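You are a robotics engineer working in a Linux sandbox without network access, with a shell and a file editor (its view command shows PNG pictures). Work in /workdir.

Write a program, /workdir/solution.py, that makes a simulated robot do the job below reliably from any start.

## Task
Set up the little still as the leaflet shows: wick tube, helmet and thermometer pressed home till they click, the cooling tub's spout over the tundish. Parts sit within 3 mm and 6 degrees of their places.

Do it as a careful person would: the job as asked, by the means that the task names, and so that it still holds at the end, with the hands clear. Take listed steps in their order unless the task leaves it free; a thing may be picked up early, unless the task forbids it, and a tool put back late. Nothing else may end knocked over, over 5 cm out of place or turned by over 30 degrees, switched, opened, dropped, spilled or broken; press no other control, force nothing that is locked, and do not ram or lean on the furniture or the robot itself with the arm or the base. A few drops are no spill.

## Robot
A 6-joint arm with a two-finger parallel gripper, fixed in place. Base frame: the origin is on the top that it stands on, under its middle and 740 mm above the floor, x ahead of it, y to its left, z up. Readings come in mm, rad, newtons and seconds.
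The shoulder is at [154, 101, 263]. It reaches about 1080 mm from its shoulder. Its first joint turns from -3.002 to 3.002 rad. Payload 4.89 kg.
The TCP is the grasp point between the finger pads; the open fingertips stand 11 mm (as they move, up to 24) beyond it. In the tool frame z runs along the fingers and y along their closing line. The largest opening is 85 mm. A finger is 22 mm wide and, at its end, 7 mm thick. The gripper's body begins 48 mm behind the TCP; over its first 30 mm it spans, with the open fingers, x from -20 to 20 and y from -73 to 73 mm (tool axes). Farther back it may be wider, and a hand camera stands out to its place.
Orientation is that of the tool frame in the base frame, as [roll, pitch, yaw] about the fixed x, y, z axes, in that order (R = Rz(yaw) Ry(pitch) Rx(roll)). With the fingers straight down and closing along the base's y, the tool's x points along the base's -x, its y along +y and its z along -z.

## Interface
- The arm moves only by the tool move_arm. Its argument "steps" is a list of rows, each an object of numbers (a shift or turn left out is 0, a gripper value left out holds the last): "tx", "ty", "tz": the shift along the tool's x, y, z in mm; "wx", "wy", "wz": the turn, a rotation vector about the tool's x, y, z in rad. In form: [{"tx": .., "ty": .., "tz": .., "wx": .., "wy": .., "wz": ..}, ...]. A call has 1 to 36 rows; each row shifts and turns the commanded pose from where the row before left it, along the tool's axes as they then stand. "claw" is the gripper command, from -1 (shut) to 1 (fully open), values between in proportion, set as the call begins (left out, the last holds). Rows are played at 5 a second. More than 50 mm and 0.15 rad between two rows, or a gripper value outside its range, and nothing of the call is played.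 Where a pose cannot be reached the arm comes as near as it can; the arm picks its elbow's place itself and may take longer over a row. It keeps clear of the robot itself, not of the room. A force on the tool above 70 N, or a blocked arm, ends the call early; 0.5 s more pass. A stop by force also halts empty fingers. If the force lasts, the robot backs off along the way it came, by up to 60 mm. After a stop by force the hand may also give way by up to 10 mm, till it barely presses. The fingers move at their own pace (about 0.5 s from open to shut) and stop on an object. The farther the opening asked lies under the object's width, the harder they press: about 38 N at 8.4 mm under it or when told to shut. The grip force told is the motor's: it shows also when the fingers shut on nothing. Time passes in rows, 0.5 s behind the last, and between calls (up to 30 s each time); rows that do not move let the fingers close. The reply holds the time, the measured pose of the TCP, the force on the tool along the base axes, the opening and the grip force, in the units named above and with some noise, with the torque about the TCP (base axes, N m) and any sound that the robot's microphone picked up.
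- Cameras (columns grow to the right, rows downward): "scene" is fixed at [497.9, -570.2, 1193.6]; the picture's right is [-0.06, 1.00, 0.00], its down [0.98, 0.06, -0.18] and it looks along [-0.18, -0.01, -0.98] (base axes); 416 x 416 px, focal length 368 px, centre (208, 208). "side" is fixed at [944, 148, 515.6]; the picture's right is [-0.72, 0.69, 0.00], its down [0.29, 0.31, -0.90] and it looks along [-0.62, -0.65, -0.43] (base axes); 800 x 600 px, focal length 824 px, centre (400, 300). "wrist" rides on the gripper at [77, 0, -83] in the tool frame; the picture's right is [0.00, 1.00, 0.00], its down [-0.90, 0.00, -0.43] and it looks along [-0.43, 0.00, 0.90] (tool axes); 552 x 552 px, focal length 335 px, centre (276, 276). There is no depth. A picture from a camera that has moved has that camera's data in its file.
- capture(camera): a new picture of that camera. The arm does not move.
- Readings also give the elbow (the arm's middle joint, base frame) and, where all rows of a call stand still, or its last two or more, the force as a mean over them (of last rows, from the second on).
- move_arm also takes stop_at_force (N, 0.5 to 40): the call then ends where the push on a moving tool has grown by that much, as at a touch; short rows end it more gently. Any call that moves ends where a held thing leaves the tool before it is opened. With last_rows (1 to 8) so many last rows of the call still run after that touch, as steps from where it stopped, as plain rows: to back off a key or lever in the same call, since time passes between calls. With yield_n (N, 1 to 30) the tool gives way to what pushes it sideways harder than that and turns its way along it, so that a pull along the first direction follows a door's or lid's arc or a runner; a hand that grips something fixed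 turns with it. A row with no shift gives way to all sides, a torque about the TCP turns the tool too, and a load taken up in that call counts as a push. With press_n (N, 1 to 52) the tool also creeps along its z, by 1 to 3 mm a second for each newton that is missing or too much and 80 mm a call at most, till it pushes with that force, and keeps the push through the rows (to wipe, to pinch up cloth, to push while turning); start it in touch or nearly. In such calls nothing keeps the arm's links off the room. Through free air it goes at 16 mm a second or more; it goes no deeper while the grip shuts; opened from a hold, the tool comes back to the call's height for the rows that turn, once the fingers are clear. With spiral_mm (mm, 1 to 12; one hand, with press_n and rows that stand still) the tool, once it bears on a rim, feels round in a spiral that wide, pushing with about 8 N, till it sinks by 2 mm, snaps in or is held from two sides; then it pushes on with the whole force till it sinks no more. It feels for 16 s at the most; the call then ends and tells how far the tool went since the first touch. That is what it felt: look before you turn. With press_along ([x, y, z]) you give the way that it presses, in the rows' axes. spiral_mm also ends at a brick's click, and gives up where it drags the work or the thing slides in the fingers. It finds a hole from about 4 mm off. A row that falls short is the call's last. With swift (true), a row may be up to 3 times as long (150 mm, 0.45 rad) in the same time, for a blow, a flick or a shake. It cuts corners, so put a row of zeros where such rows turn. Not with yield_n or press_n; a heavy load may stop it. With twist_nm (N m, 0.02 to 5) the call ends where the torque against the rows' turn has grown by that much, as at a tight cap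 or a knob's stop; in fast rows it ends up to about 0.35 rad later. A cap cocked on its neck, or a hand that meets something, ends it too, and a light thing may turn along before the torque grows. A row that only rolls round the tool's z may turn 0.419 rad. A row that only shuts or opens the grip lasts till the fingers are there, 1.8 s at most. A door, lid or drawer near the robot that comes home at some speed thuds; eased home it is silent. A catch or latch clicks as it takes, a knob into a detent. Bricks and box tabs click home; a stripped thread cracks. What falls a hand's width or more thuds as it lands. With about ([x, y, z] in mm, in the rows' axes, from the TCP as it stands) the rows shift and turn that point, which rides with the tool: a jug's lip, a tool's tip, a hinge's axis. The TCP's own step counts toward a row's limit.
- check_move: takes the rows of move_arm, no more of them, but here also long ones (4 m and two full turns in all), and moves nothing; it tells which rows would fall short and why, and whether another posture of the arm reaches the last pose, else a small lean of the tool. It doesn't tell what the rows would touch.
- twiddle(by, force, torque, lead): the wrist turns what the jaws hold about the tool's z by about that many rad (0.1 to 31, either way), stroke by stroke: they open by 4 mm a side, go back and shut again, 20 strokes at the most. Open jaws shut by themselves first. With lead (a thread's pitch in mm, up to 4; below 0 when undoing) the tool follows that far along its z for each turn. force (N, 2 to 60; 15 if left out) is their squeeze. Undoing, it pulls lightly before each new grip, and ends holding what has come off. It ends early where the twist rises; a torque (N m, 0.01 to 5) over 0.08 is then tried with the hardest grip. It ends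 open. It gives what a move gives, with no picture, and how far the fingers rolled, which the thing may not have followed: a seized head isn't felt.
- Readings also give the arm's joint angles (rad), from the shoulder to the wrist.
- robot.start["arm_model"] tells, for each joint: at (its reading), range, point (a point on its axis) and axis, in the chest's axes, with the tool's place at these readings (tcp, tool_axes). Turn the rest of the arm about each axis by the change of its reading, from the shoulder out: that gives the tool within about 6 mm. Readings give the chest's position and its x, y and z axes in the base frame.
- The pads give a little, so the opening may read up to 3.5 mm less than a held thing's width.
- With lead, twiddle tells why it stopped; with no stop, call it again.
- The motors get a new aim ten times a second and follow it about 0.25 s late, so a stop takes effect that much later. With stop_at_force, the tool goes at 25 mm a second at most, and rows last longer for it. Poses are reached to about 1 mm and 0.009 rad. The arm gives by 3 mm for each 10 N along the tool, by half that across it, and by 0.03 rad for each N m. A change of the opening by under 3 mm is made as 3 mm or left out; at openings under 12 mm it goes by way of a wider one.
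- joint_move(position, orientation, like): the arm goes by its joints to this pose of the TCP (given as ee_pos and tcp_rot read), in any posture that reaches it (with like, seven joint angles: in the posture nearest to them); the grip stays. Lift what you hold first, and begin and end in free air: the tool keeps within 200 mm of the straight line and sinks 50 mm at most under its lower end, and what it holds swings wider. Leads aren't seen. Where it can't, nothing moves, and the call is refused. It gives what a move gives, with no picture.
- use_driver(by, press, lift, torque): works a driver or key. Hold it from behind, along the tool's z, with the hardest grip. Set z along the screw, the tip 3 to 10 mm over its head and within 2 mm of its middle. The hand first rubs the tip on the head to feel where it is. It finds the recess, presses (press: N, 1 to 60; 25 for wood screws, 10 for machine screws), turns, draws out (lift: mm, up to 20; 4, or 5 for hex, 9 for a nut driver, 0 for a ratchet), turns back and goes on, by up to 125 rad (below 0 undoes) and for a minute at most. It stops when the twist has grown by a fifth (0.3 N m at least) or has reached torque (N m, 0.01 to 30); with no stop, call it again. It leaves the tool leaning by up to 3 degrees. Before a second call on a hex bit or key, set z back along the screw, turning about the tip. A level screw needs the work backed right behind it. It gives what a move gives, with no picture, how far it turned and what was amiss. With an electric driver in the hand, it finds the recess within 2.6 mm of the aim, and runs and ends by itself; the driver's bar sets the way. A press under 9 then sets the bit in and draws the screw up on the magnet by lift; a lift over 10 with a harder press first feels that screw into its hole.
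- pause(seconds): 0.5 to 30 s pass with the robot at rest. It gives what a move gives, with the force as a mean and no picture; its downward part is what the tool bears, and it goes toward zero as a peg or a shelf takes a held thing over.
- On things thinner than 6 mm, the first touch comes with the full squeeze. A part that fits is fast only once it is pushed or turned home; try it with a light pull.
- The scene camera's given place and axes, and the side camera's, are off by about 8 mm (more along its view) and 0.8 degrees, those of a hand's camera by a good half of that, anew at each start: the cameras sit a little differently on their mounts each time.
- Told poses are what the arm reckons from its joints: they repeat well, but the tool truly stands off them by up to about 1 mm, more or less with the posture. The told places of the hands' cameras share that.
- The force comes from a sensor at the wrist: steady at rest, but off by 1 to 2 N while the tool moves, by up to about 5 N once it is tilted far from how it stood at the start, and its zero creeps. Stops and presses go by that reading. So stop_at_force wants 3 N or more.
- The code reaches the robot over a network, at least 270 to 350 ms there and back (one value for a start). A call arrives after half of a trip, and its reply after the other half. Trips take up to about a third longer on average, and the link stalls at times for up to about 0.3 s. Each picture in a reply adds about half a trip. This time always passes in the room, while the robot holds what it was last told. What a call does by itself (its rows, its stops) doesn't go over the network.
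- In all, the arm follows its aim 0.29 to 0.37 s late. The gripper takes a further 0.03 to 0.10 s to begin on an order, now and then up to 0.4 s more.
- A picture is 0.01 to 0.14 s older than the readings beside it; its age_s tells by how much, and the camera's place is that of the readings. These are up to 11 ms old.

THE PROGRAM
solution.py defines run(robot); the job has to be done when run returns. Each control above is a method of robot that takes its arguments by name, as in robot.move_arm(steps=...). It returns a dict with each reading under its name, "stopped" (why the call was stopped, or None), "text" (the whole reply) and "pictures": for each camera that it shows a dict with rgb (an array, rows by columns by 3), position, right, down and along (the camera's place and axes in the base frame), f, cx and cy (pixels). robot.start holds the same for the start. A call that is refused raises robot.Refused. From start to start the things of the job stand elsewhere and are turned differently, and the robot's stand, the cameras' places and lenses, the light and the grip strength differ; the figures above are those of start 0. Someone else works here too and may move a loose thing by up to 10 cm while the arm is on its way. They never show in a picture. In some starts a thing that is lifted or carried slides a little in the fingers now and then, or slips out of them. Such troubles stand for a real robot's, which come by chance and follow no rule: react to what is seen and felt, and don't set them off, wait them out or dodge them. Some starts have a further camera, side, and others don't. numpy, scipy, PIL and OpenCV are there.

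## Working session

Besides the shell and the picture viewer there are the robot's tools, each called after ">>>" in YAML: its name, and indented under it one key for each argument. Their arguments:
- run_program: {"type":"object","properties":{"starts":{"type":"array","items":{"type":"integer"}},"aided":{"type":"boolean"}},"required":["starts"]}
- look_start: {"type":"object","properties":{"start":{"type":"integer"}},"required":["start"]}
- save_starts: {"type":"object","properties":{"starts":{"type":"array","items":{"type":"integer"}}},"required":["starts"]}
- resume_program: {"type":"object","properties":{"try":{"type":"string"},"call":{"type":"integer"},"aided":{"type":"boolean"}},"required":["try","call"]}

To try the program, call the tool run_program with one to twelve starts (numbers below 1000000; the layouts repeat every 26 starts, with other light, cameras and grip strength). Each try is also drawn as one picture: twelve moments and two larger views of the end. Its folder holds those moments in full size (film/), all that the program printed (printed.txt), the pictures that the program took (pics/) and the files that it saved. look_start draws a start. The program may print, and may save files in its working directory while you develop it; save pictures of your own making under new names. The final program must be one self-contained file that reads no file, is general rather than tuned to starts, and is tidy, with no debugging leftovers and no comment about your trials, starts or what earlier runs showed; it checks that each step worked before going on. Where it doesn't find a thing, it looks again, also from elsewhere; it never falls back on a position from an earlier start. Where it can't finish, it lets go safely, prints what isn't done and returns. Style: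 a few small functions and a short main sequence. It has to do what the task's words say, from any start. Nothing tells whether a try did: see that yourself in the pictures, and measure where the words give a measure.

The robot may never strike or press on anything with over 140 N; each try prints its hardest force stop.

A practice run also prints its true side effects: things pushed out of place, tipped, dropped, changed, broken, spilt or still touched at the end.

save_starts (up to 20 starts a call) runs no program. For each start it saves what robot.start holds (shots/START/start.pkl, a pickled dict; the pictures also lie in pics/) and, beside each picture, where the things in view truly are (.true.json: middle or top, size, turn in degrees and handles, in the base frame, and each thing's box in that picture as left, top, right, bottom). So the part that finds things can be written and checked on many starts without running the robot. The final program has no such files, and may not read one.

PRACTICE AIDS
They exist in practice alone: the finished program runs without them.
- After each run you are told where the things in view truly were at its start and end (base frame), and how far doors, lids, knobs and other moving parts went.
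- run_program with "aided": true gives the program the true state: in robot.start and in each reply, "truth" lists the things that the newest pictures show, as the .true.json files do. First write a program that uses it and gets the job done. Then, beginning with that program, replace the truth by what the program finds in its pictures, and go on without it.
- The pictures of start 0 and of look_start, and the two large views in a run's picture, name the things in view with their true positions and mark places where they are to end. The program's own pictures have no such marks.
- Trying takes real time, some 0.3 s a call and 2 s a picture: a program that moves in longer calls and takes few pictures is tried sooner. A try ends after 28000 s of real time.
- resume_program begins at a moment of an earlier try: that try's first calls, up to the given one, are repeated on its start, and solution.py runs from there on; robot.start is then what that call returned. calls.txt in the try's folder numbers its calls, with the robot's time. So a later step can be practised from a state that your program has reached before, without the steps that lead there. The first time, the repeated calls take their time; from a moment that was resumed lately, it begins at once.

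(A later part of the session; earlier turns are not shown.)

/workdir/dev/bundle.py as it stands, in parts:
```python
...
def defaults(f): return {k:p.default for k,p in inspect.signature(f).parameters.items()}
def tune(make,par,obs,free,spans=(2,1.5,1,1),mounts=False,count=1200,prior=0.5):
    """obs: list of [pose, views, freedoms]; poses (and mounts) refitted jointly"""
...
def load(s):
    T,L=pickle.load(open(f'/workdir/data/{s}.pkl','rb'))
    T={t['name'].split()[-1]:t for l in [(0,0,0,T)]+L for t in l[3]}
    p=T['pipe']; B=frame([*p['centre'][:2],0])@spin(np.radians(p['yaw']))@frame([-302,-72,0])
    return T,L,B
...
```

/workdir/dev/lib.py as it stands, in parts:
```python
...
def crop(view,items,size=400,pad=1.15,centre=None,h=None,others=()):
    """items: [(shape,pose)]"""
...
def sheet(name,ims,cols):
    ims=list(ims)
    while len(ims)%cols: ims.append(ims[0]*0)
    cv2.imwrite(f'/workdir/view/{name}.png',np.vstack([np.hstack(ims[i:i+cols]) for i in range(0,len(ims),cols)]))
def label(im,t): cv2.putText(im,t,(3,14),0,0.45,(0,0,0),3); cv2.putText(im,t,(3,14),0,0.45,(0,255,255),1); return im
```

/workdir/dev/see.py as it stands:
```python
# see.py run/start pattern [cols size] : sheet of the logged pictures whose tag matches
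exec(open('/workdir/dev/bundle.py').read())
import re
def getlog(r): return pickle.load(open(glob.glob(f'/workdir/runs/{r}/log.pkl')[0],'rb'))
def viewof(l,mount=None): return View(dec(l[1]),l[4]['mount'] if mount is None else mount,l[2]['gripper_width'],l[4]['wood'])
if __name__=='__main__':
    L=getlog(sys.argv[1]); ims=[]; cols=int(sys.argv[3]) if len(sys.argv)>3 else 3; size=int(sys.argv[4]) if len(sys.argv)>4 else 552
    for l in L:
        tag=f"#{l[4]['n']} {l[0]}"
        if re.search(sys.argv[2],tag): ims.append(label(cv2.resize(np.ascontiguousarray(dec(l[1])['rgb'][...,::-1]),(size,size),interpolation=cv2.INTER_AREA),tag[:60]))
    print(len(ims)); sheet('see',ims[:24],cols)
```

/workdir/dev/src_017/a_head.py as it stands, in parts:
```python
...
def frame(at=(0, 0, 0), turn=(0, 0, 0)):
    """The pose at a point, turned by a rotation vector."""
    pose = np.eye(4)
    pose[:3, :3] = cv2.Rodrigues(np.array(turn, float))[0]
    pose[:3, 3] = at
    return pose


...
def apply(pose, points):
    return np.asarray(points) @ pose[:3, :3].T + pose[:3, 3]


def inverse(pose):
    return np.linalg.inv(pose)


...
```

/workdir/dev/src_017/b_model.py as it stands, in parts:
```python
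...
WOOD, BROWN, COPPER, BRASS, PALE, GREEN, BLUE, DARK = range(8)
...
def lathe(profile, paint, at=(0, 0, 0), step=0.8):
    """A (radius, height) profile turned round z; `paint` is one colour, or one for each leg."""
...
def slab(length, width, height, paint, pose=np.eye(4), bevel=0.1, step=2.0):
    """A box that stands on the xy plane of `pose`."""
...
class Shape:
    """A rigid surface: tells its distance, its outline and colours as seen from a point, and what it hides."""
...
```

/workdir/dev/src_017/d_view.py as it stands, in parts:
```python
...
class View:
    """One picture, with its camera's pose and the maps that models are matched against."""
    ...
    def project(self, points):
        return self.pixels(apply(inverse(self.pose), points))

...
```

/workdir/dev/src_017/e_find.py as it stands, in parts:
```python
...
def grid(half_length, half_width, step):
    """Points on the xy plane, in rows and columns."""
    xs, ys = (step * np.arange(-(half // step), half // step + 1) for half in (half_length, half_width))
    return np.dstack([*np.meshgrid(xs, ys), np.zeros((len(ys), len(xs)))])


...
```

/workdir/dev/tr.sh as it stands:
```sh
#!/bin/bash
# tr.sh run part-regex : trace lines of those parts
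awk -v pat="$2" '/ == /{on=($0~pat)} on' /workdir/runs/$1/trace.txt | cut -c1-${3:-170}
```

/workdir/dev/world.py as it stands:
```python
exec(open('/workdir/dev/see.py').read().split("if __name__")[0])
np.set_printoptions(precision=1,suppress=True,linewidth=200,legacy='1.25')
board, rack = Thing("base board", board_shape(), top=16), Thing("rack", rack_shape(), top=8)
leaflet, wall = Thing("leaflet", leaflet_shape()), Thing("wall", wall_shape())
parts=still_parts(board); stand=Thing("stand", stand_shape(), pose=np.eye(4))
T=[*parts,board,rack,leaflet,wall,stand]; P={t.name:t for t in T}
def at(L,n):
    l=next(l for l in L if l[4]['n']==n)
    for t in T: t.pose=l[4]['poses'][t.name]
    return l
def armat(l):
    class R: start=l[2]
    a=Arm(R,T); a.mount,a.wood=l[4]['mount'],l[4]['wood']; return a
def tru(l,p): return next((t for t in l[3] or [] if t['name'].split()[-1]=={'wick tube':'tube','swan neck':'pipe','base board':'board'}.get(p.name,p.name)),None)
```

```bash
cd /workdir && dev/tr.sh 017_start8 "swan" 220 | head -80; echo ------; head -40 runs/017_start40/trace.txt | cut -c1-220
```

```text
#466 == swan neck 1027.4
#466   plan_move cost 3.0 w 8.8 lift 35 lean 15/15 at [ 229.3 -188.8   94.4]
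#469   locate 0.88 moved [ 0.3 -0.   0. ] err [ 0.5 -0.7 -0.7] tilt 0.0/0 yaw 0.2
#475   locate 0.92 moved [-0.1 -0.   0. ] err [ 0.4 -0.8 -0.7] tilt 0.0/0 yaw 0.1
#481   locate 0.85 moved [-0.   0.3  0. ] err [ 0.5 -0.5 -0.7] tilt 0.0/0 yaw 0.1
#482   take width 8.8 F [-0.4 -1.5 -0.9]
#483    MOVE swan neck:follow<travel<put [] wrist_force: [-0.1, -0.8, 0.1] | gripper_width: 0.0 | heard: thud | stopped in row 2: the held thing left the tool
#483   put TROUBLE it slipped out of the fingers
#483 PRINT swan neck: it slipped out of the fingers
#485   let_go 
#489   locate TROUBLE it is not where it was
#496   identify found [] missing ['swan neck'] 9s
#502   identify found [] missing ['swan neck']
#508   identify found [] missing ['swan neck']
#514   identify found [('swan neck', 0.36)] missing []
#514   search  21s
#518   locate TROUBLE it is not where it was
#524   identify found [] missing ['swan neck']
#531   identify found [] missing ['swan neck']
#537   identify found [] missing ['swan neck']
#544   identify found [('swan neck', 0.57)] missing []
#544   search  12s
#544   study  35s
#544   plan_move cost 31.2 w 8.8 lift 14 lean 26/90 at [ 175.  -263.5   27.3]
#544   plan_move cost 3.5 w 8.8 lift 11 lean 0/0 at [521.7 -46.2  87.4]
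#544   plan_move cost 31.2 w 8.8 lift 14 lean 26/90 at [ 175.  -263.5   27.3]
#544   plan_move cost 3.8 w 8.8 lift 11 lean 0/0 at [513.5 -32.   87.4]
#544   plan_move cost 31.3 w 8.8 lift 14 lean 26/90 at [ 175.  -263.5   27.3]
#544   plan_move cost 4.2 w 8.8 lift 11 lean 0/0 at [497.1 -32.   87.4]
#544   plan_regrip  13s
#547   locate 0.53 moved [0.5 0.3 0. ] err [-2.3 -1.9 -4.3] tilt 87.2/90
#553   locate 0.54 moved [ 0.1 -0.  -0.2] err [-2.2 -2.  -4.3] tilt 87.2/90
#559    TRUTH MOVED pipe [154.0, -219.0, 6.0] [150.0, -221.0, 6.0] 90
#559   locate 0.38 moved [-4.3  0.7  0. ] err [-2.9  0.8 -4.3] tilt 87.2/90
#560   take width 8.8 F [-1.  -1.3 -0.5]
#560   set_down TROUBLE there is no free way
#560 PRINT swan neck: there is no free way
#560   set_down TROUBLE there is no free way
#563   let_go 
#567   locate 0.42 moved [ 3.2 -2.5  0.4] err [-3.3 -0.7 -4.2] tilt 87.4/90
#567   study 
#567   plan_move cost 39.1 w 8.8 lift 11 lean 26/90 at [ 173.2 -264.1   27.2]
#567   plan_move cost 2.7 w 8.8 lift 11 lean 0/0 at [521.7 -46.2  87.4]
#567   plan_move cost 34.3 w 8.8 lift 11 lean 26/90 at [ 173.2 -264.1   27.2]
#567   plan_move cost 2.8 w 8.8 lift 11 lean 0/0 at [513.5 -32.   87.4]
#567   plan_move cost 34.2 w 8.8 lift 11 lean 26/90 at [ 173.2 -264.1   27.2]
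#567   plan_move cost 3.1 w 8.8 lift 11 lean 0/0 at [497.1 -32.   87.4]
#567   plan_regrip  20s
#570   locate 0.63 moved [ 0.3 -0.   0. ] err [-3.6 -0.6 -4.2] tilt 87.4/90
#576   locate 0.67 moved [ 0.1 -0.  -0.2] err [-3.6 -0.6 -4.3] tilt 87.5/90
#582    TRUTH MOVED pipe [150.0, -222.0, 6.0] [145.0, -223.0, 6.0] 90
#582   locate 0.49 moved [-2.1 -0.8  0. ] err [  0.5 -14.8 -44.9] tilt 87.5/90
#583   take width 8.8 F [-0.1 -1.5 -0.7]
#583   set_down TROUBLE there is no free way
#583 PRINT swan neck: there is no free way
#583   set_down TROUBLE there is no free way
#586   let_go 
#593   locate 0.46 moved [ 5.8 -0.5  0.9] err [ 4.  -0.8  1.4] tilt 86.5/90
#593   study 
#593   plan_move cost 38.4 w 8.8 lift 5 lean 60/90 at [ 177.  -255.4   25.1]
#593   plan_move cost 3.1 w 8.8 lift 11 lean 0/0 at [513.5 -60.4  87.4]
#593   plan_move cost 36.3 w 8.8 lift 5 lean 45/90 at [ 176.3 -269.9   26.4]
#593   plan_move cost 3.5 w 8.8 lift 11 lean 0/0 at [521.7 -46.2  87.4]
#593   plan_move cost 35.9 w 8.8 lift 5 lean 45/90 at [ 176.3 -269.9   26.4]
#593   plan_move cost 3.9 w 8.8 lift 11 lean 0/0 at [513.5 -32.   87.4]
#593   plan_move cost 34.2 w 8.8 lift 5 lean 45/90 at [ 176.3 -269.9   26.4]
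#593   plan_move cost 4.2 w 8.8 lift 11 lean 0/0 at [497.1 -32.   87.4]
#593   plan_regrip  38s
#597   locate 0.36 moved [-5.3  1.3  0. ] err [-1.6  0.6  1.4] tilt 86.5/90
#603   locate 0.55 moved [ 0.3 -0.3  0.4] err [ -0.3  -2.9 -20.1] tilt 86.4/90
#603   take TROUBLE it has moved
#603 PRINT swan neck: it has moved
#604   let_go 
#611   locate 0.64 moved [ 4.6 -1.6 -0.9] err [ 0.8 -1.1 -4.1] tilt 86.8/90
#611   study 
#611   plan_regrip TROUBLE there is no way to take hold of it
#611 PRINT swan neck: there is no way to take hold of it
#612   let_go 
#616   locate 0.57 moved [ 0.2 -0.5 -0.5] err [-0.8 -1.4 -3.8] tilt 86.6/90
#616   study 
------
#2   find_board 0.63 [ 298.7 -410.7]
#5   combed 0.31
#15   calibrate_on 0.69
#35   survey 10
#35   identify found [('burner', 0.6), ('wick tube', 0.68), ('trivet', 0.64), ('boiler', 0.76), ('sieve', 0.68), ('helmet', 0.81), ('flask', 0.8), ('tundish', 0.63), ('tub', 0.67), ('thermometer', 0.59)] missing ['worm']
#42   identify found [] missing ['worm']
#48   identify found [] missing ['worm']
#54   identify found [] missing ['worm']
#60   identify found [] missing ['worm']
#66   identify found [] missing ['worm']
#73   identify found [] missing ['worm']
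#80   identify found [] missing ['worm']
#89   identify found [] missing ['worm']
#96   identify found [] missing ['worm']
#103   identify found [] missing ['worm']
#109   identify found [] missing ['worm']
#118   identify found [] missing ['worm']
#118      burner err [ 0.5 -0.2 -0.5] tilt 0.0/0
#118      wick tube err [-0.3 -0.3 -0.5] tilt 0.0/0
#118      trivet err [-0.2 -0.4  0. ] tilt 0.0/0 yaw 0.5
#118      boiler err [0.9 0.4 0. ] tilt 0.0/0
#118      sieve err [ 0.7 -0.2 -0.5] tilt 0.0/0
#118      helmet err [ 0.4 -0.7  0. ] tilt 0.0/0
#118      flask err [-0.5 -0.3  0. ] tilt 0.0/0
#118      tundish err [-0.3 -0.5 -0.4] tilt 0.0/0
#118      tub err [ 0.4 -0.3  0. ] tilt 0.0/0 yaw -0.1
#118      worm none
#118      swan neck err [-0.1 -1.2 -0.7] tilt 0.0/0 yaw 0.2
#118      thermometer err [-0.7 -0.4  0. ] tilt 0.0/0
#118   find_everything mount [1.6 0.8 0.2] board [ 302.2 -407.7] leaflet [  33.7 -727.7] [34.0, -726.0, 133.0] rack [227.4  72.    0. ] 85s
#118 == burner 415.6
#118   plan_move cost 4.6 w 44 lift 14 lean 0/0 at [ 387.5 -760.2   30.8]
#123    TRUTH MOVED leaflet [34.0, -726.0, 133.0] [40.0, -727.0, 133.0] 0
#123   locate 0.64 moved [-0.3 -0.6  0. ] err [ 0.1 -0.8 -0.5] tilt 0.0/0
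#129   locate 0.49 moved [-0.1 -0.1  0. ] err [ 0.1 -0.8 -0.5] tilt 0.0/0
#135   locate 0.51 moved [-0.7 -0.4  0. ] err [ 0.3 -0.2 -0.5] tilt 0.0/0
#136   take width 43.6 F [-0.2 -0.9 -1. ]
#138    MOVE burner:follow<travel<put [] wrist_force: [0.2, -0.1, 0.3] | gripper_width: 0.0 | stopped in row 21: the held thing left the tool
#138   put TROUBLE it slipped out of the fingers
#138 PRINT burner: it slipped out of the fingers
```

```bash
cd /workdir && cat dev/bundle.py | head -60; cat dev/lib.py; ls runs/017_start8 runs/017_start8/film
```

```text
exec(open('/workdir/dev/lib.py').read())
from scipy.spatial import cKDTree
import inspect
def defaults(f): return {k:p.default for k,p in inspect.signature(f).parameters.items()}
def tune(make,par,obs,free,spans=(2,1.5,1,1),mounts=False,count=1200,prior=0.5):
    """obs: list of [pose, views, freedoms]; poses (and mounts) refitted jointly"""
    par=dict(par); n=len(free)
    for span in spans:
        jit={k:v+1e-2*np.sin(i*7.1+1) for i,(k,v) in enumerate(par.items())}
        sh=make(**jit); alt=[]
        for k in free:
            s2=make(**{**jit,k:jit[k]+1e-4}); alt.append((s2.at,None if len(s2.at)==len(sh.at) else cKDTree(s2.at)))
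        own=cKDTree(sh.at)
        H=np.eye(n)*prior; g=np.zeros(n); res=[]; back=[]
        for o in obs:
            Js=[];Rs=[];Ws=[]; about=apply(o[0],sh.middle)
            for v in o[1]:
                pts,nrm=v.outline(sh,o[0],o[3] if len(o)>3 and isinstance(o[3],list) else (),count)
                if len(pts)<20: continue
                tg,w=edge_targets(v,pts,nrm,span); u=v.project(pts); r=np.sum((u-tg)*nrm,1); loc=apply(inverse(o[0]),pts)
                J=[]; i0=own.query(loc)[1]
                for at,tr in alt:
                    if tr is None: q=at[i0]
                    else: d,i=tr.query(loc); q=at[i]
                    q=np.where((np.linalg.norm(q-loc,axis=1)<1e-2)[:,None],q,loc)
                    J.append(np.sum((v.project(apply(o[0],q))-u)*nrm,1)/1e-4)
                for tw in o[2]: J.append(np.sum((v.project(apply(nudged(np.eye(4),tw*1e-3,about),pts))-u)*nrm,1)/1e-3)
                if mounts:
                    for e in np.eye(6)*1e-3: J.append(np.sum((v.pixels(apply(inverse(v.pose@frame(e[:3],e[3:]/300)),pts))-u)*nrm,1)/1e-3)
                Js.append(np.array(J).T);Rs.append(r);Ws.append(w/(1+(r/(span/2))**2))
            if not Js: back.append(None); continue
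            J=np.vstack(Js);r=np.concatenate(Rs);w=np.concatenate(Ws); res.append(r[w>.2])
            A=(J.T*w)@J; b=(J.T*w)@r; Ai=np.linalg.inv(A[n:,n:]+np.eye(len(A)-n)*.1); K=A[:n,n:]@Ai
            H+=A[:n,:n]-K@A[n:,:n]; g+=b[:n]-K@b[n:]; back.append((Ai,A[n:,:n],b[n:],about))
        st=-np.linalg.solve(H,g)
        for o,bk in zip(obs,back):
            if bk is None: continue
            e=-bk[0]@(bk[2]+bk[1]@st); k=len(o[2]); o[0]=nudged(o[0],e[:k]@o[2],bk[3])
            if mounts:
                m=o[1][0].mount@frame(e[k:k+3],e[k+3:]/300)
                for v in o[1]: v.mount=m
        for k,d in zip(free,st): par[k]=jit[k]+d
    print({k:round(float(par[k]),2) for k in free},'rms',np.concatenate(res).std().round(3),flush=True)
    return par
def load(s):
    T,L=pickle.load(open(f'/workdir/data/{s}.pkl','rb'))
    T={t['name'].split()[-1]:t for l in [(0,0,0,T)]+L for t in l[3]}
    p=T['pipe']; B=frame([*p['centre'][:2],0])@spin(np.radians(p['yaw']))@frame([-302,-72,0])
    return T,L,B
def board_make(L=273.9,W=153.1,H=17.5,bv=2,bx=-72.5,by=13,bi=22.6,bo=26.9,bh=22.7,sr=45.9,si=3.4,so=7.8,sh=25.8,sc=1.6,px=87.7,py=13,pi=30.1,po=33.3,ph=99.2,pf=92.2,pb=88.5,fx=87.5,fy=-47.6,fi=19.7,fo=23.1,fh=21.1,c=1.3,pc=1.6,col=13,ft=20.6,fth=29.4,sx=125.3,sy=65.3,scr=4.3,sch=18.5):
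    return Shape(slab(L,W,H,BROWN,bevel=bv),ring(bi,bo,H-1,bh,BRASS,(bx,by,0),c),ring(fi,fo,H-1,fh,BRASS,(fx,fy,0),c),
       *[ring(si,so,H-1,sh,BRASS,np.add(a,(bx,by,0)),sc) for a in threefold(sr)],
       *[lathe([(scr,H-1),(scr,sch),(0,sch)],PALE,(i*sx,j*sy,0)) for i in(1,-1) for j in(1,-1)],
       lathe([(ft,H),(col,fth),(col,pb),(po,pb),(po,ph),(pi+pc,ph),(pi,ph-pc),(pi,pf),(0,pf)],[BROWN]*2+[BRASS]*6,(px,py,0)))
def rack_make(L=224,W=102,H=8,cx=90,cy=-30,h1=62,h2=30,r1=8.5,r2=8.5,x0=-2,x1=55,x2=105,x3=174,y=-56,z0=17,z1=13,z2=17,z3=18,o0=7,o1=8.5,o2=8,o3=8,tx=160):
    return Shape(slab(L,W,H,WOOD,frame((cx,cy,0)),bevel=.5),ring(5,r1,H,h1,WOOD),ring(5,r2,H,h2,WOOD,(tx,0,0)),
       *[ring(o-4.5,o,H,z,WOOD,(x,y,0)) for x,z,o in ((x0,z0,o0),(x1,z1,o1),(x2,z2,o2),(x3,z3,o3))])
NAMES='burner wick trivet boiler sieve helmet flask tundish tub worm pipe thermometer'.split()
def tname(n): return 'tube' if n=='wick' else n
def truepose(n,t):
import pickle,sys,glob,time,json
for _f in sorted(glob.glob('/workdir/src/*.py')): exec(compile(open(_f).read(),_f,'exec'))
def dec(p):
    p=dict(p)
    if p['rgb'].ndim<3: p['rgb']=cv2.imdecode(p['rgb'],1)
    return p
def toolof(r):
    T=np.eye(4); T[:3,:3]=Rotation.from_euler('xyz',r['tcp_rot']).as_matrix(); T[:3,3]=r['ee_pos']; return T
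def crop(view,items,size=400,pad=1.15,centre=None,h=None,others=()):
    """items: [(shape,pose)]"""
    sh,po=items[0] if items else (None,None)
    c=view.project(apply(po,sh.middle)) if centre is None else np.array(centre,float)
    if h is None: h=max(12,sh.reach*view.scale(apply(po,sh.middle))*pad)
    k=size/2/h
    M=np.array([[k,0,size/2-k*c[0]],[0,k,size/2-k*c[1]]])
    im=np.ascontiguousarray(cv2.warpAffine(view.rgb,M,(size,size),flags=cv2.INTER_CUBIC)[...,::-1])
    for sh,po in items:
        pts,_=view.outline(sh,po,others,int(300+sh.reach*4))
        for u in (view.project(pts)-c)*k+size/2: cv2.circle(im,tuple(np.round(u).astype(int)),1,(255,255,0),-1 if size>300 else 0) if size>300 else cv2.line(im,tuple(np.round(u).astype(int)),tuple(np.round(u).astype(int)),(255,255,0))
    return im
def sheet(name,ims,cols):
    ims=list(ims)
    while len(ims)%cols: ims.append(ims[0]*0)
    cv2.imwrite(f'/workdir/view/{name}.png',np.vstack([np.hstack(ims[i:i+cols]) for i in range(0,len(ims),cols)]))
def label(im,t): cv2.putText(im,t,(3,14),0,0.45,(0,0,0),3); cv2.putText(im,t,(3,14),0,0.45,(0,255,255),1); return im
runs/017_start8:
calls.txt
film
film.png
log.pkl
pics
poses.pkl
printed.txt
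solution.py
trace.txt

runs/017_start8/film:
00_0s.png
01_51s.png
02_92s.png
03_184s.png
04_271s.png
05_378s.png
06_523s.png
07_721s.png
08_992s.png
09_1161s.png
10_1358s.png
11_1568s.png
```

```bash
cd /workdir && export OMP_NUM_THREADS=1 OPENBLAS_NUM_THREADS=1 && python dev/see.py 017_start8 '#(469|481|48[6-9]|51[0-9]|54[0-9]|55[0-9]) ' 4 400; tail -30 runs/017_start8/printed.txt
```

```text
14
worm: there is no free way
swan neck: it slipped out of the fingers
swan neck: there is no free way
swan neck: there is no free way
swan neck: it has moved
swan neck: there is no way to take hold of it
swan neck: there is no way to take hold of it
swan neck: there is no way to take hold of it
swan neck: there is no way to take hold of it
Stopped, as the swan neck could not be put in place. Not done: swan neck, thermometer.
```

View /workdir/view/see.png

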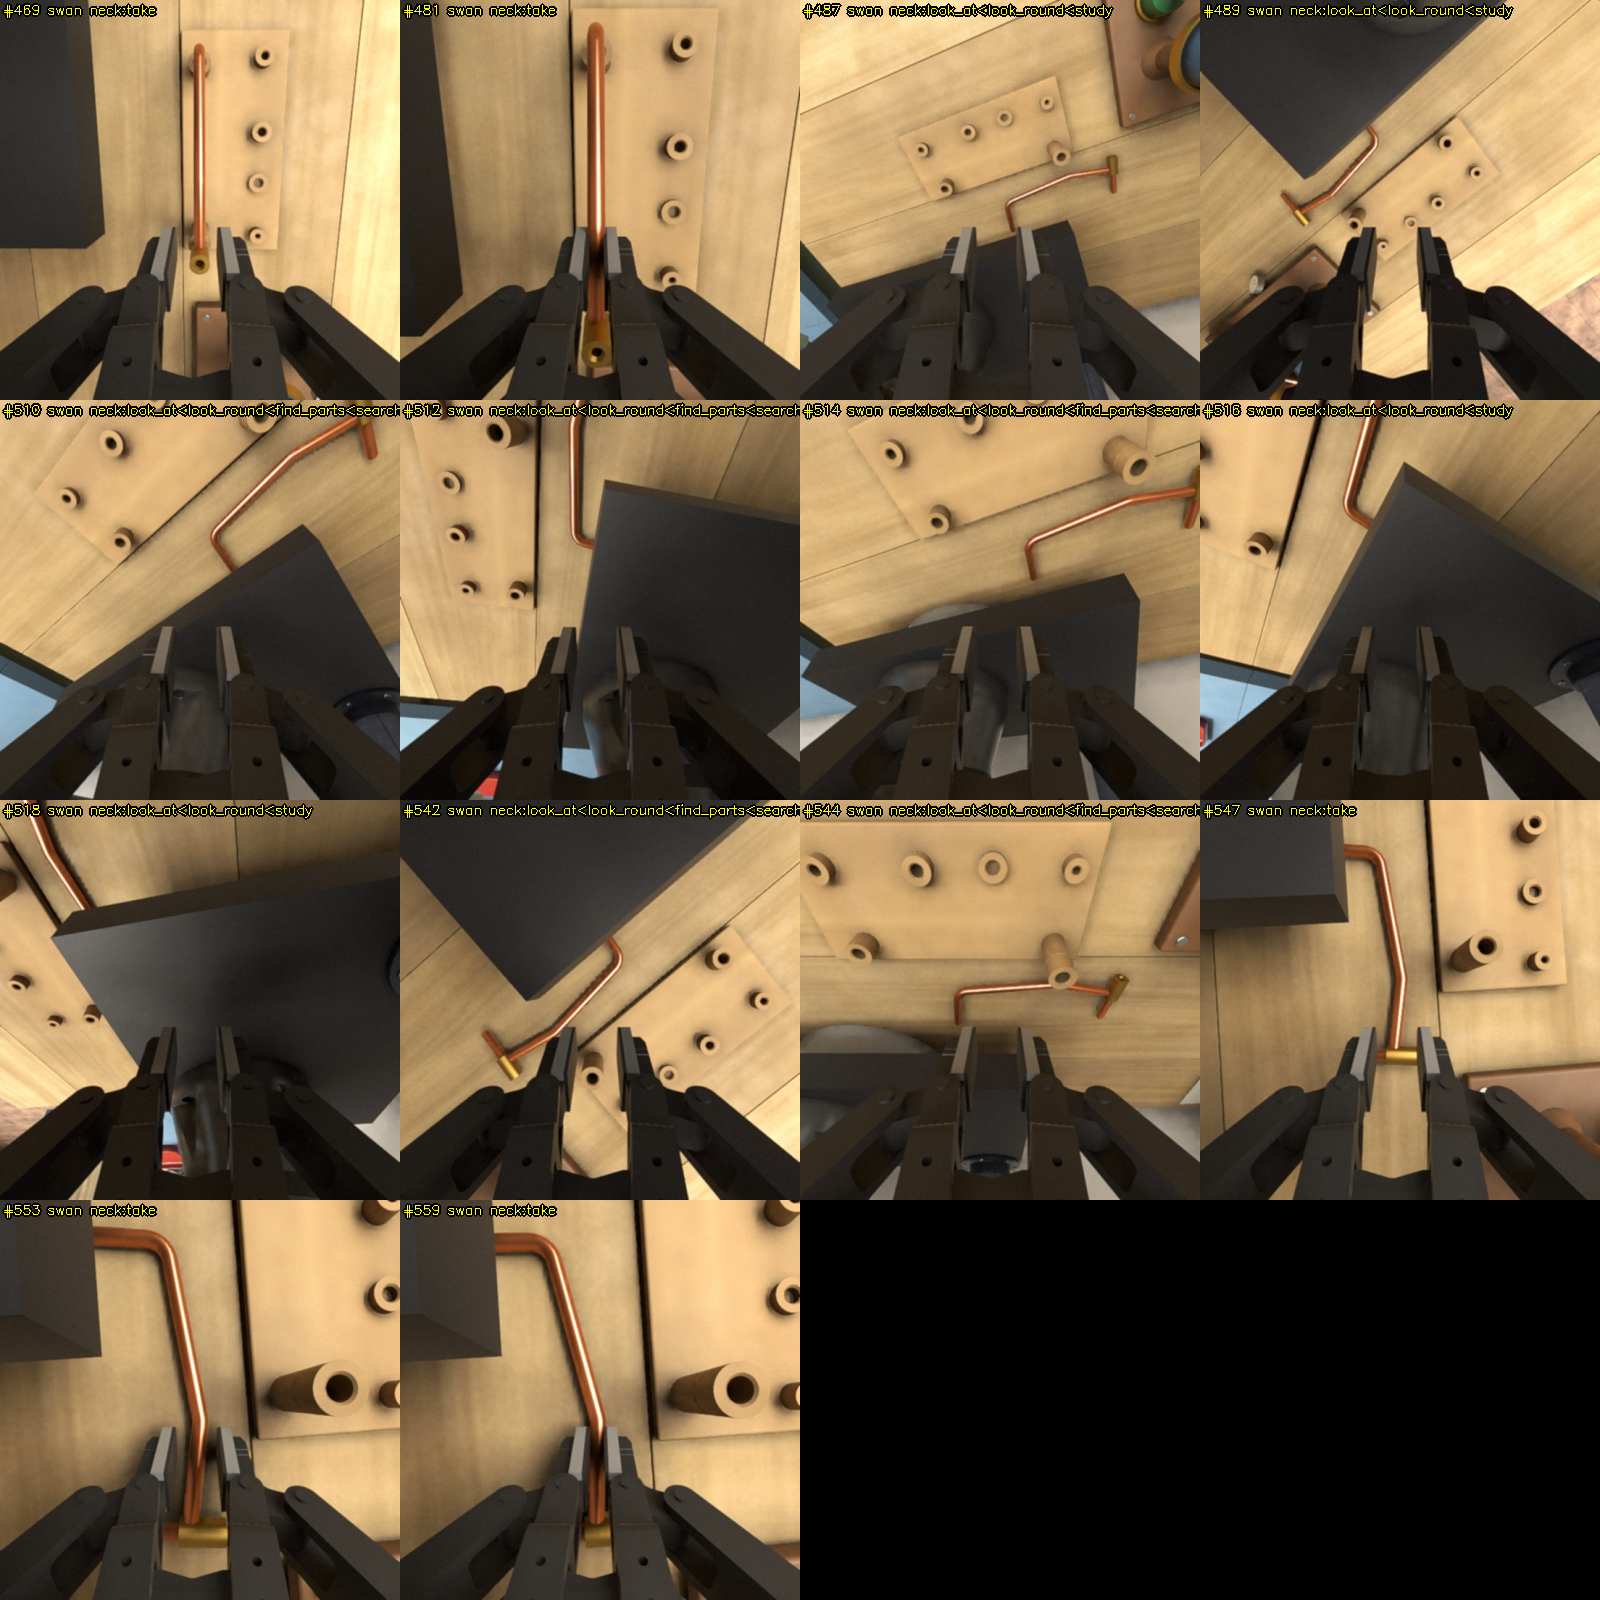

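View /workdir/runs/017_start8/film.png

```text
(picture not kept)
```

```bash
cd /workdir && export OMP_NUM_THREADS=1 OPENBLAS_NUM_THREADS=1 && cat > /tmp/st.py <<'E'
exec(open('/workdir/dev/world.py').read())
ims=[]
for s in range(40):
    try: st=pickle.load(open(f'shots/{s}/start.pkl','rb'))
    except Exception as e: continue
    if 'side' in st['pictures'] and len(ims)<12:
        p=st['pictures']['side']; v=View(p); im=np.ascontiguousarray(p['rgb'][...,::-1])
        for x in (-133,157):
            for y in (-228,228):
                a,b=v.project(np.array([[x,y,0],[x,y,100.]])).astype(int); cv2.line(im,tuple(a),tuple(b),(255,255,0),1)
        ims.append(label(cv2.resize(im,(533,400),interpolation=cv2.INTER_AREA),str(s)))
sheet('see',ims,3)
E
python /tmp/st.py
```

```text
(no output)
```

View /workdir/view/see.png

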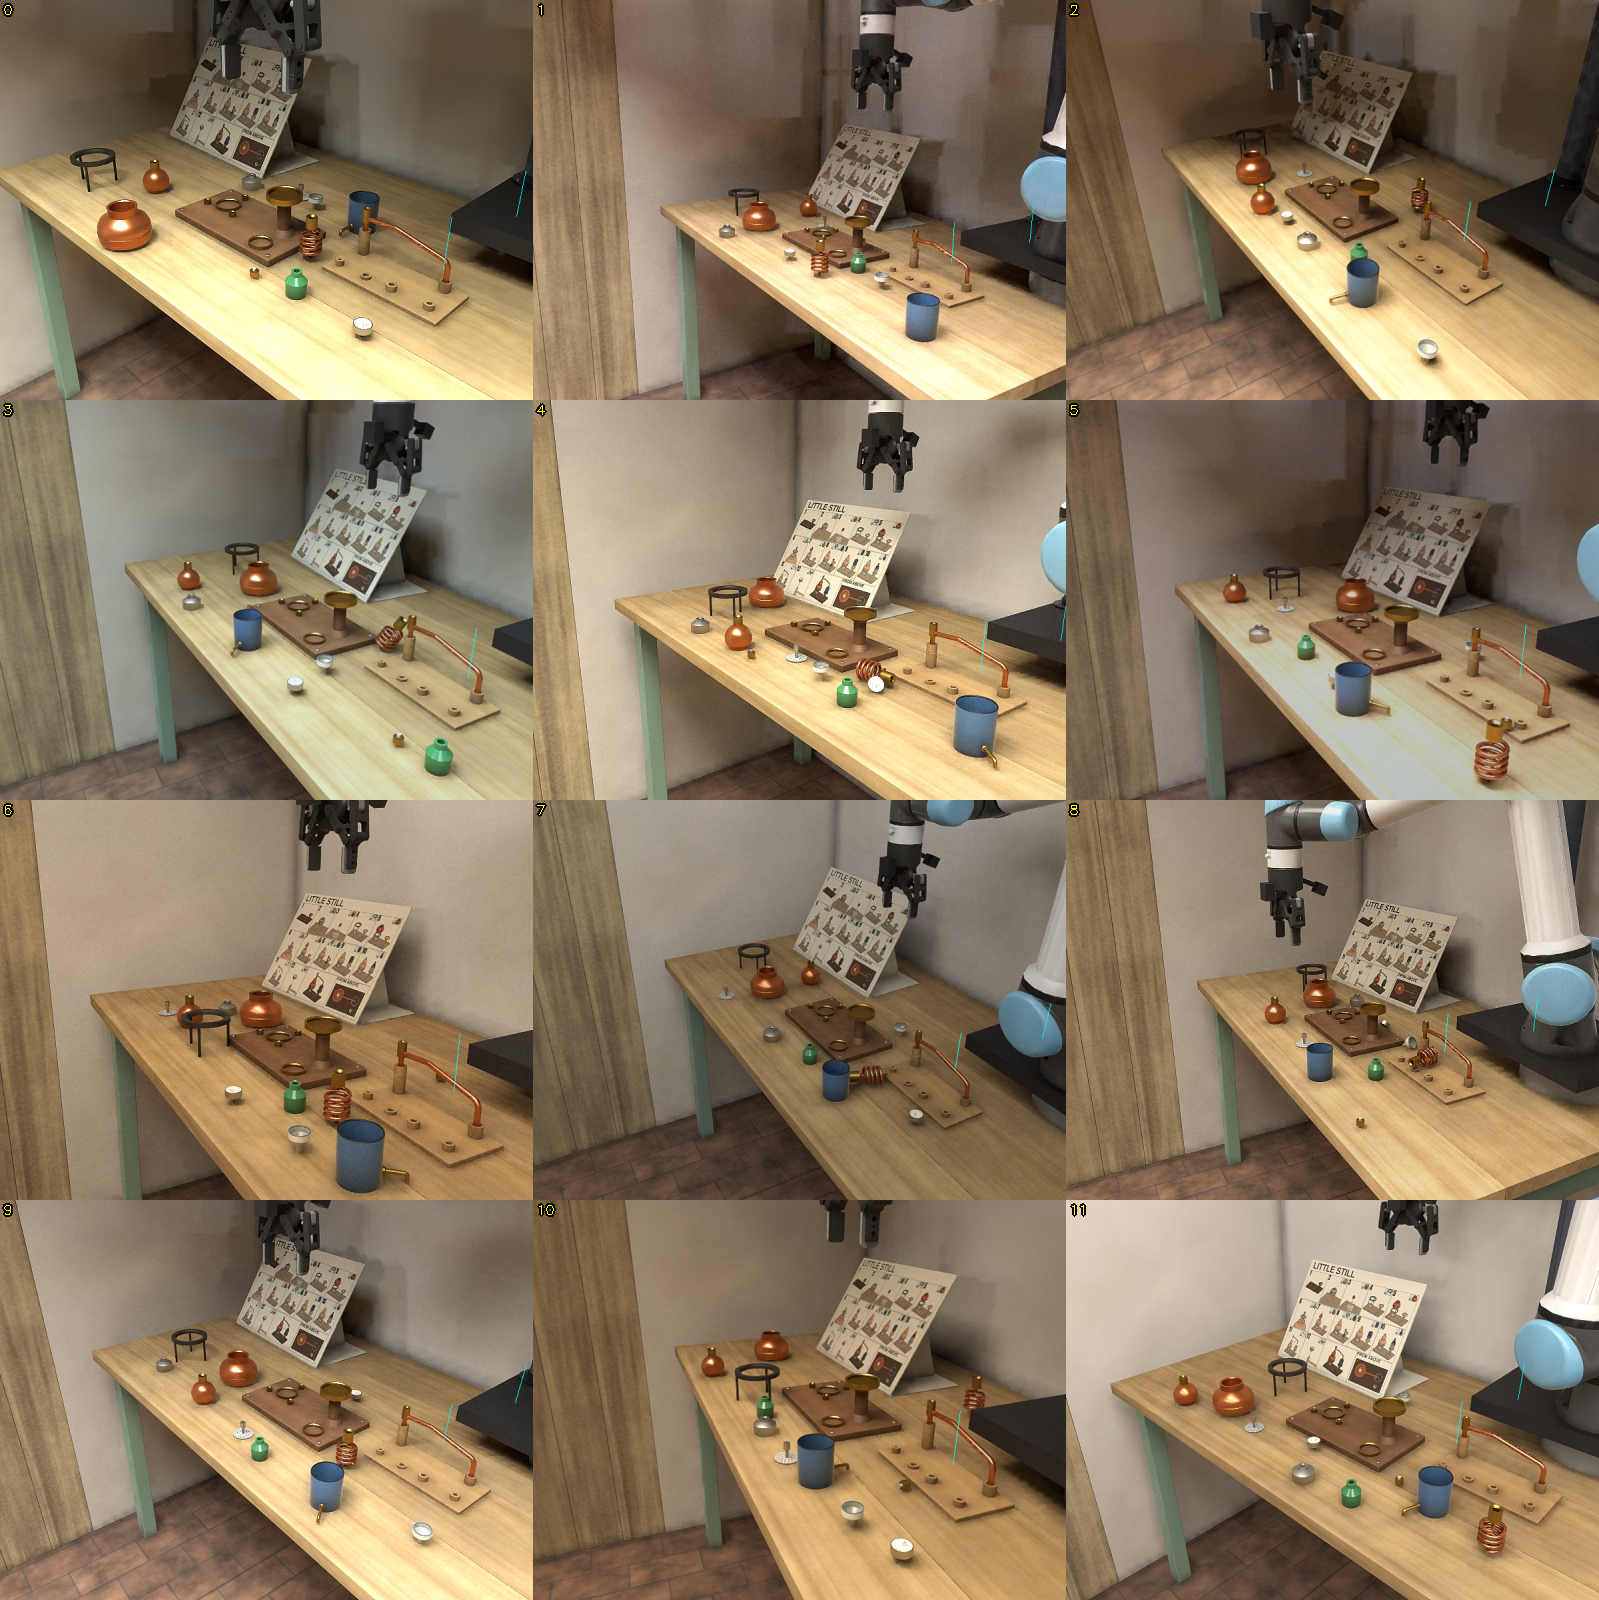

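```bash
cd /workdir && export OMP_NUM_THREADS=1 OPENBLAS_NUM_THREADS=1 && cat > /tmp/st.py <<'E'
exec(open('/workdir/dev/world.py').read())
# top-down mosaic at z=100 of the wrist pictures near the stand
ims=[]
G=grid(330,330,2)+[0,0,100]
for r in ['017_start8','017_start4','017_start23','017_start29','017_start40','017_start45','017_start48','013_start21','014_start41','015_start32','015_start10','013_start2']:
    L=getlog(r); best=[]; mount=L[-1][4]['mount']
    for l in L:
        p=l[1]; T0=frame(p['position']); T0[:3,:3]=np.transpose([p[k] for k in ("right","down","along")]); T0=T0@mount
        c=apply(inverse(T0),np.array([[140,-200,100.],[140,0,100.],[0,-200,100.],[140,200,100]])); u=p['f']*c[:,:2]/c[:,2:]
        ok=(c[:,2]>0)&(abs(u[:,0])<270)&(u[:,1]>-270)&(u[:,1]<40)
        if ok.any(): best.append((-ok.sum(),l[4]['n'],l,T0))
    best=sorted(best,key=lambda b:b[:2])[:14]; acc=[]
    for _,_,l,T0 in best:
        p=dec(l[1]); c=apply(inverse(T0),G); u=(p['f']*c[...,:2]/np.maximum(c[...,2:],1)+275.5).astype(np.float32)
        im=cv2.remap(p['rgb'],u,None,1).astype(np.float32); im[(u[...,1]>300)|(u.min(-1)<0)|(u.max(-1)>551)]=np.nan; acc.append(im)
    import warnings; warnings.simplefilter('ignore')
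    im=np.nan_to_num(np.nanmedian(acc,0)) if acc else np.zeros(G.shape)
    im=np.ascontiguousarray(np.clip(im*1.3,0,255).astype(np.uint8)[...,::-1])
    cv2.rectangle(im,(165-66,165-114),(165+78,165+114),(255,255,0),1)
    ims.append(label(np.ascontiguousarray(cv2.resize(im[::-1],(400,400))),r))
sheet('see',ims,4)
E
python /tmp/st.py
```

```text
(no output)
```

View /workdir/view/see.png

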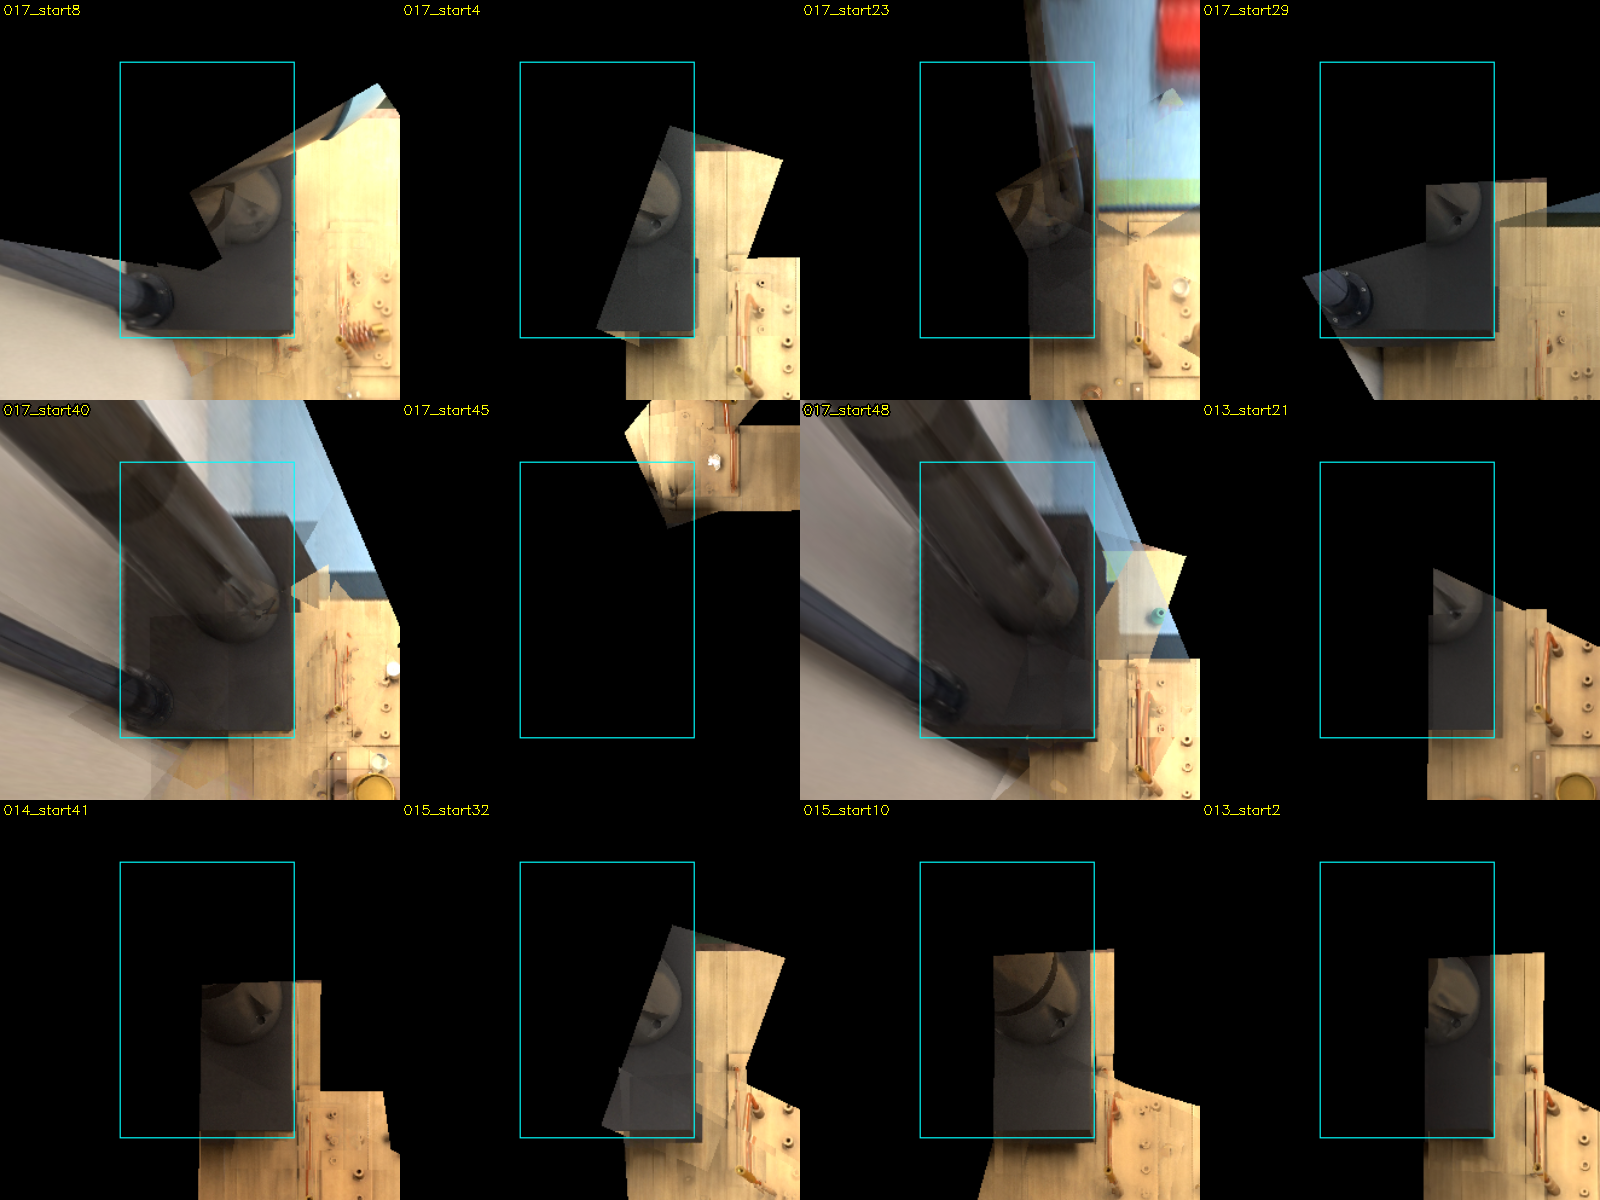

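```bash
cd /workdir && export OMP_NUM_THREADS=1 OPENBLAS_NUM_THREADS=1 && cat > /tmp/st.py <<'E'
exec(open('/workdir/dev/world.py').read())
def mk(x0=-125,x1=150,y0=-217,y1=138,z0=72,z1=100,fr=110,fx=0):
    return Shape(slab(x1-x0,y1-y0,z1-z0,DARK,frame(((x0+x1)/2,(y0+y1)/2,z0)),step=4), lathe([(fr,0),(fr,z0)],PALE,(fx,0,0),step=4))
L=getlog('017_start8'); V=[viewof(l) for l in L if l[4]['n'] in (487,489,510,512,514,516,518,542,544,547,553)]
par=defaults(mk)
for k in range(3): par=tune(mk,par,[[np.eye(4),V,np.zeros((0,6))]],['x1','y0','z0','z1'],spans=(8,5,3,2)[k:],prior=.01)
sh=mk(**par); ims=[crop(v,[(sh,np.eye(4))],400,centre=(276,276),h=276) for v in V]
for s in (2,8,11,19,21):
    st=pickle.load(open(f'shots/{s}/start.pkl','rb'))
    v=View(st['pictures'].get('side',st['pictures']['scene'])); ims.append(crop(v,[(sh,np.eye(4))],400,centre=v.project(np.array([100,-60,60.])),h=200))
sheet('see',ims,4)
E
python /tmp/st.py
```

```text
{'x1': 150.83, 'y0': -215.71, 'z0': 68.27, 'z1': 101.75} rms 0.386
{'x1': 150.83, 'y0': -215.72, 'z0': 68.27, 'z1': 101.76} rms 0.382
{'x1': 150.82, 'y0': -215.71, 'z0': 68.26, 'z1': 101.77} rms 0.381
```

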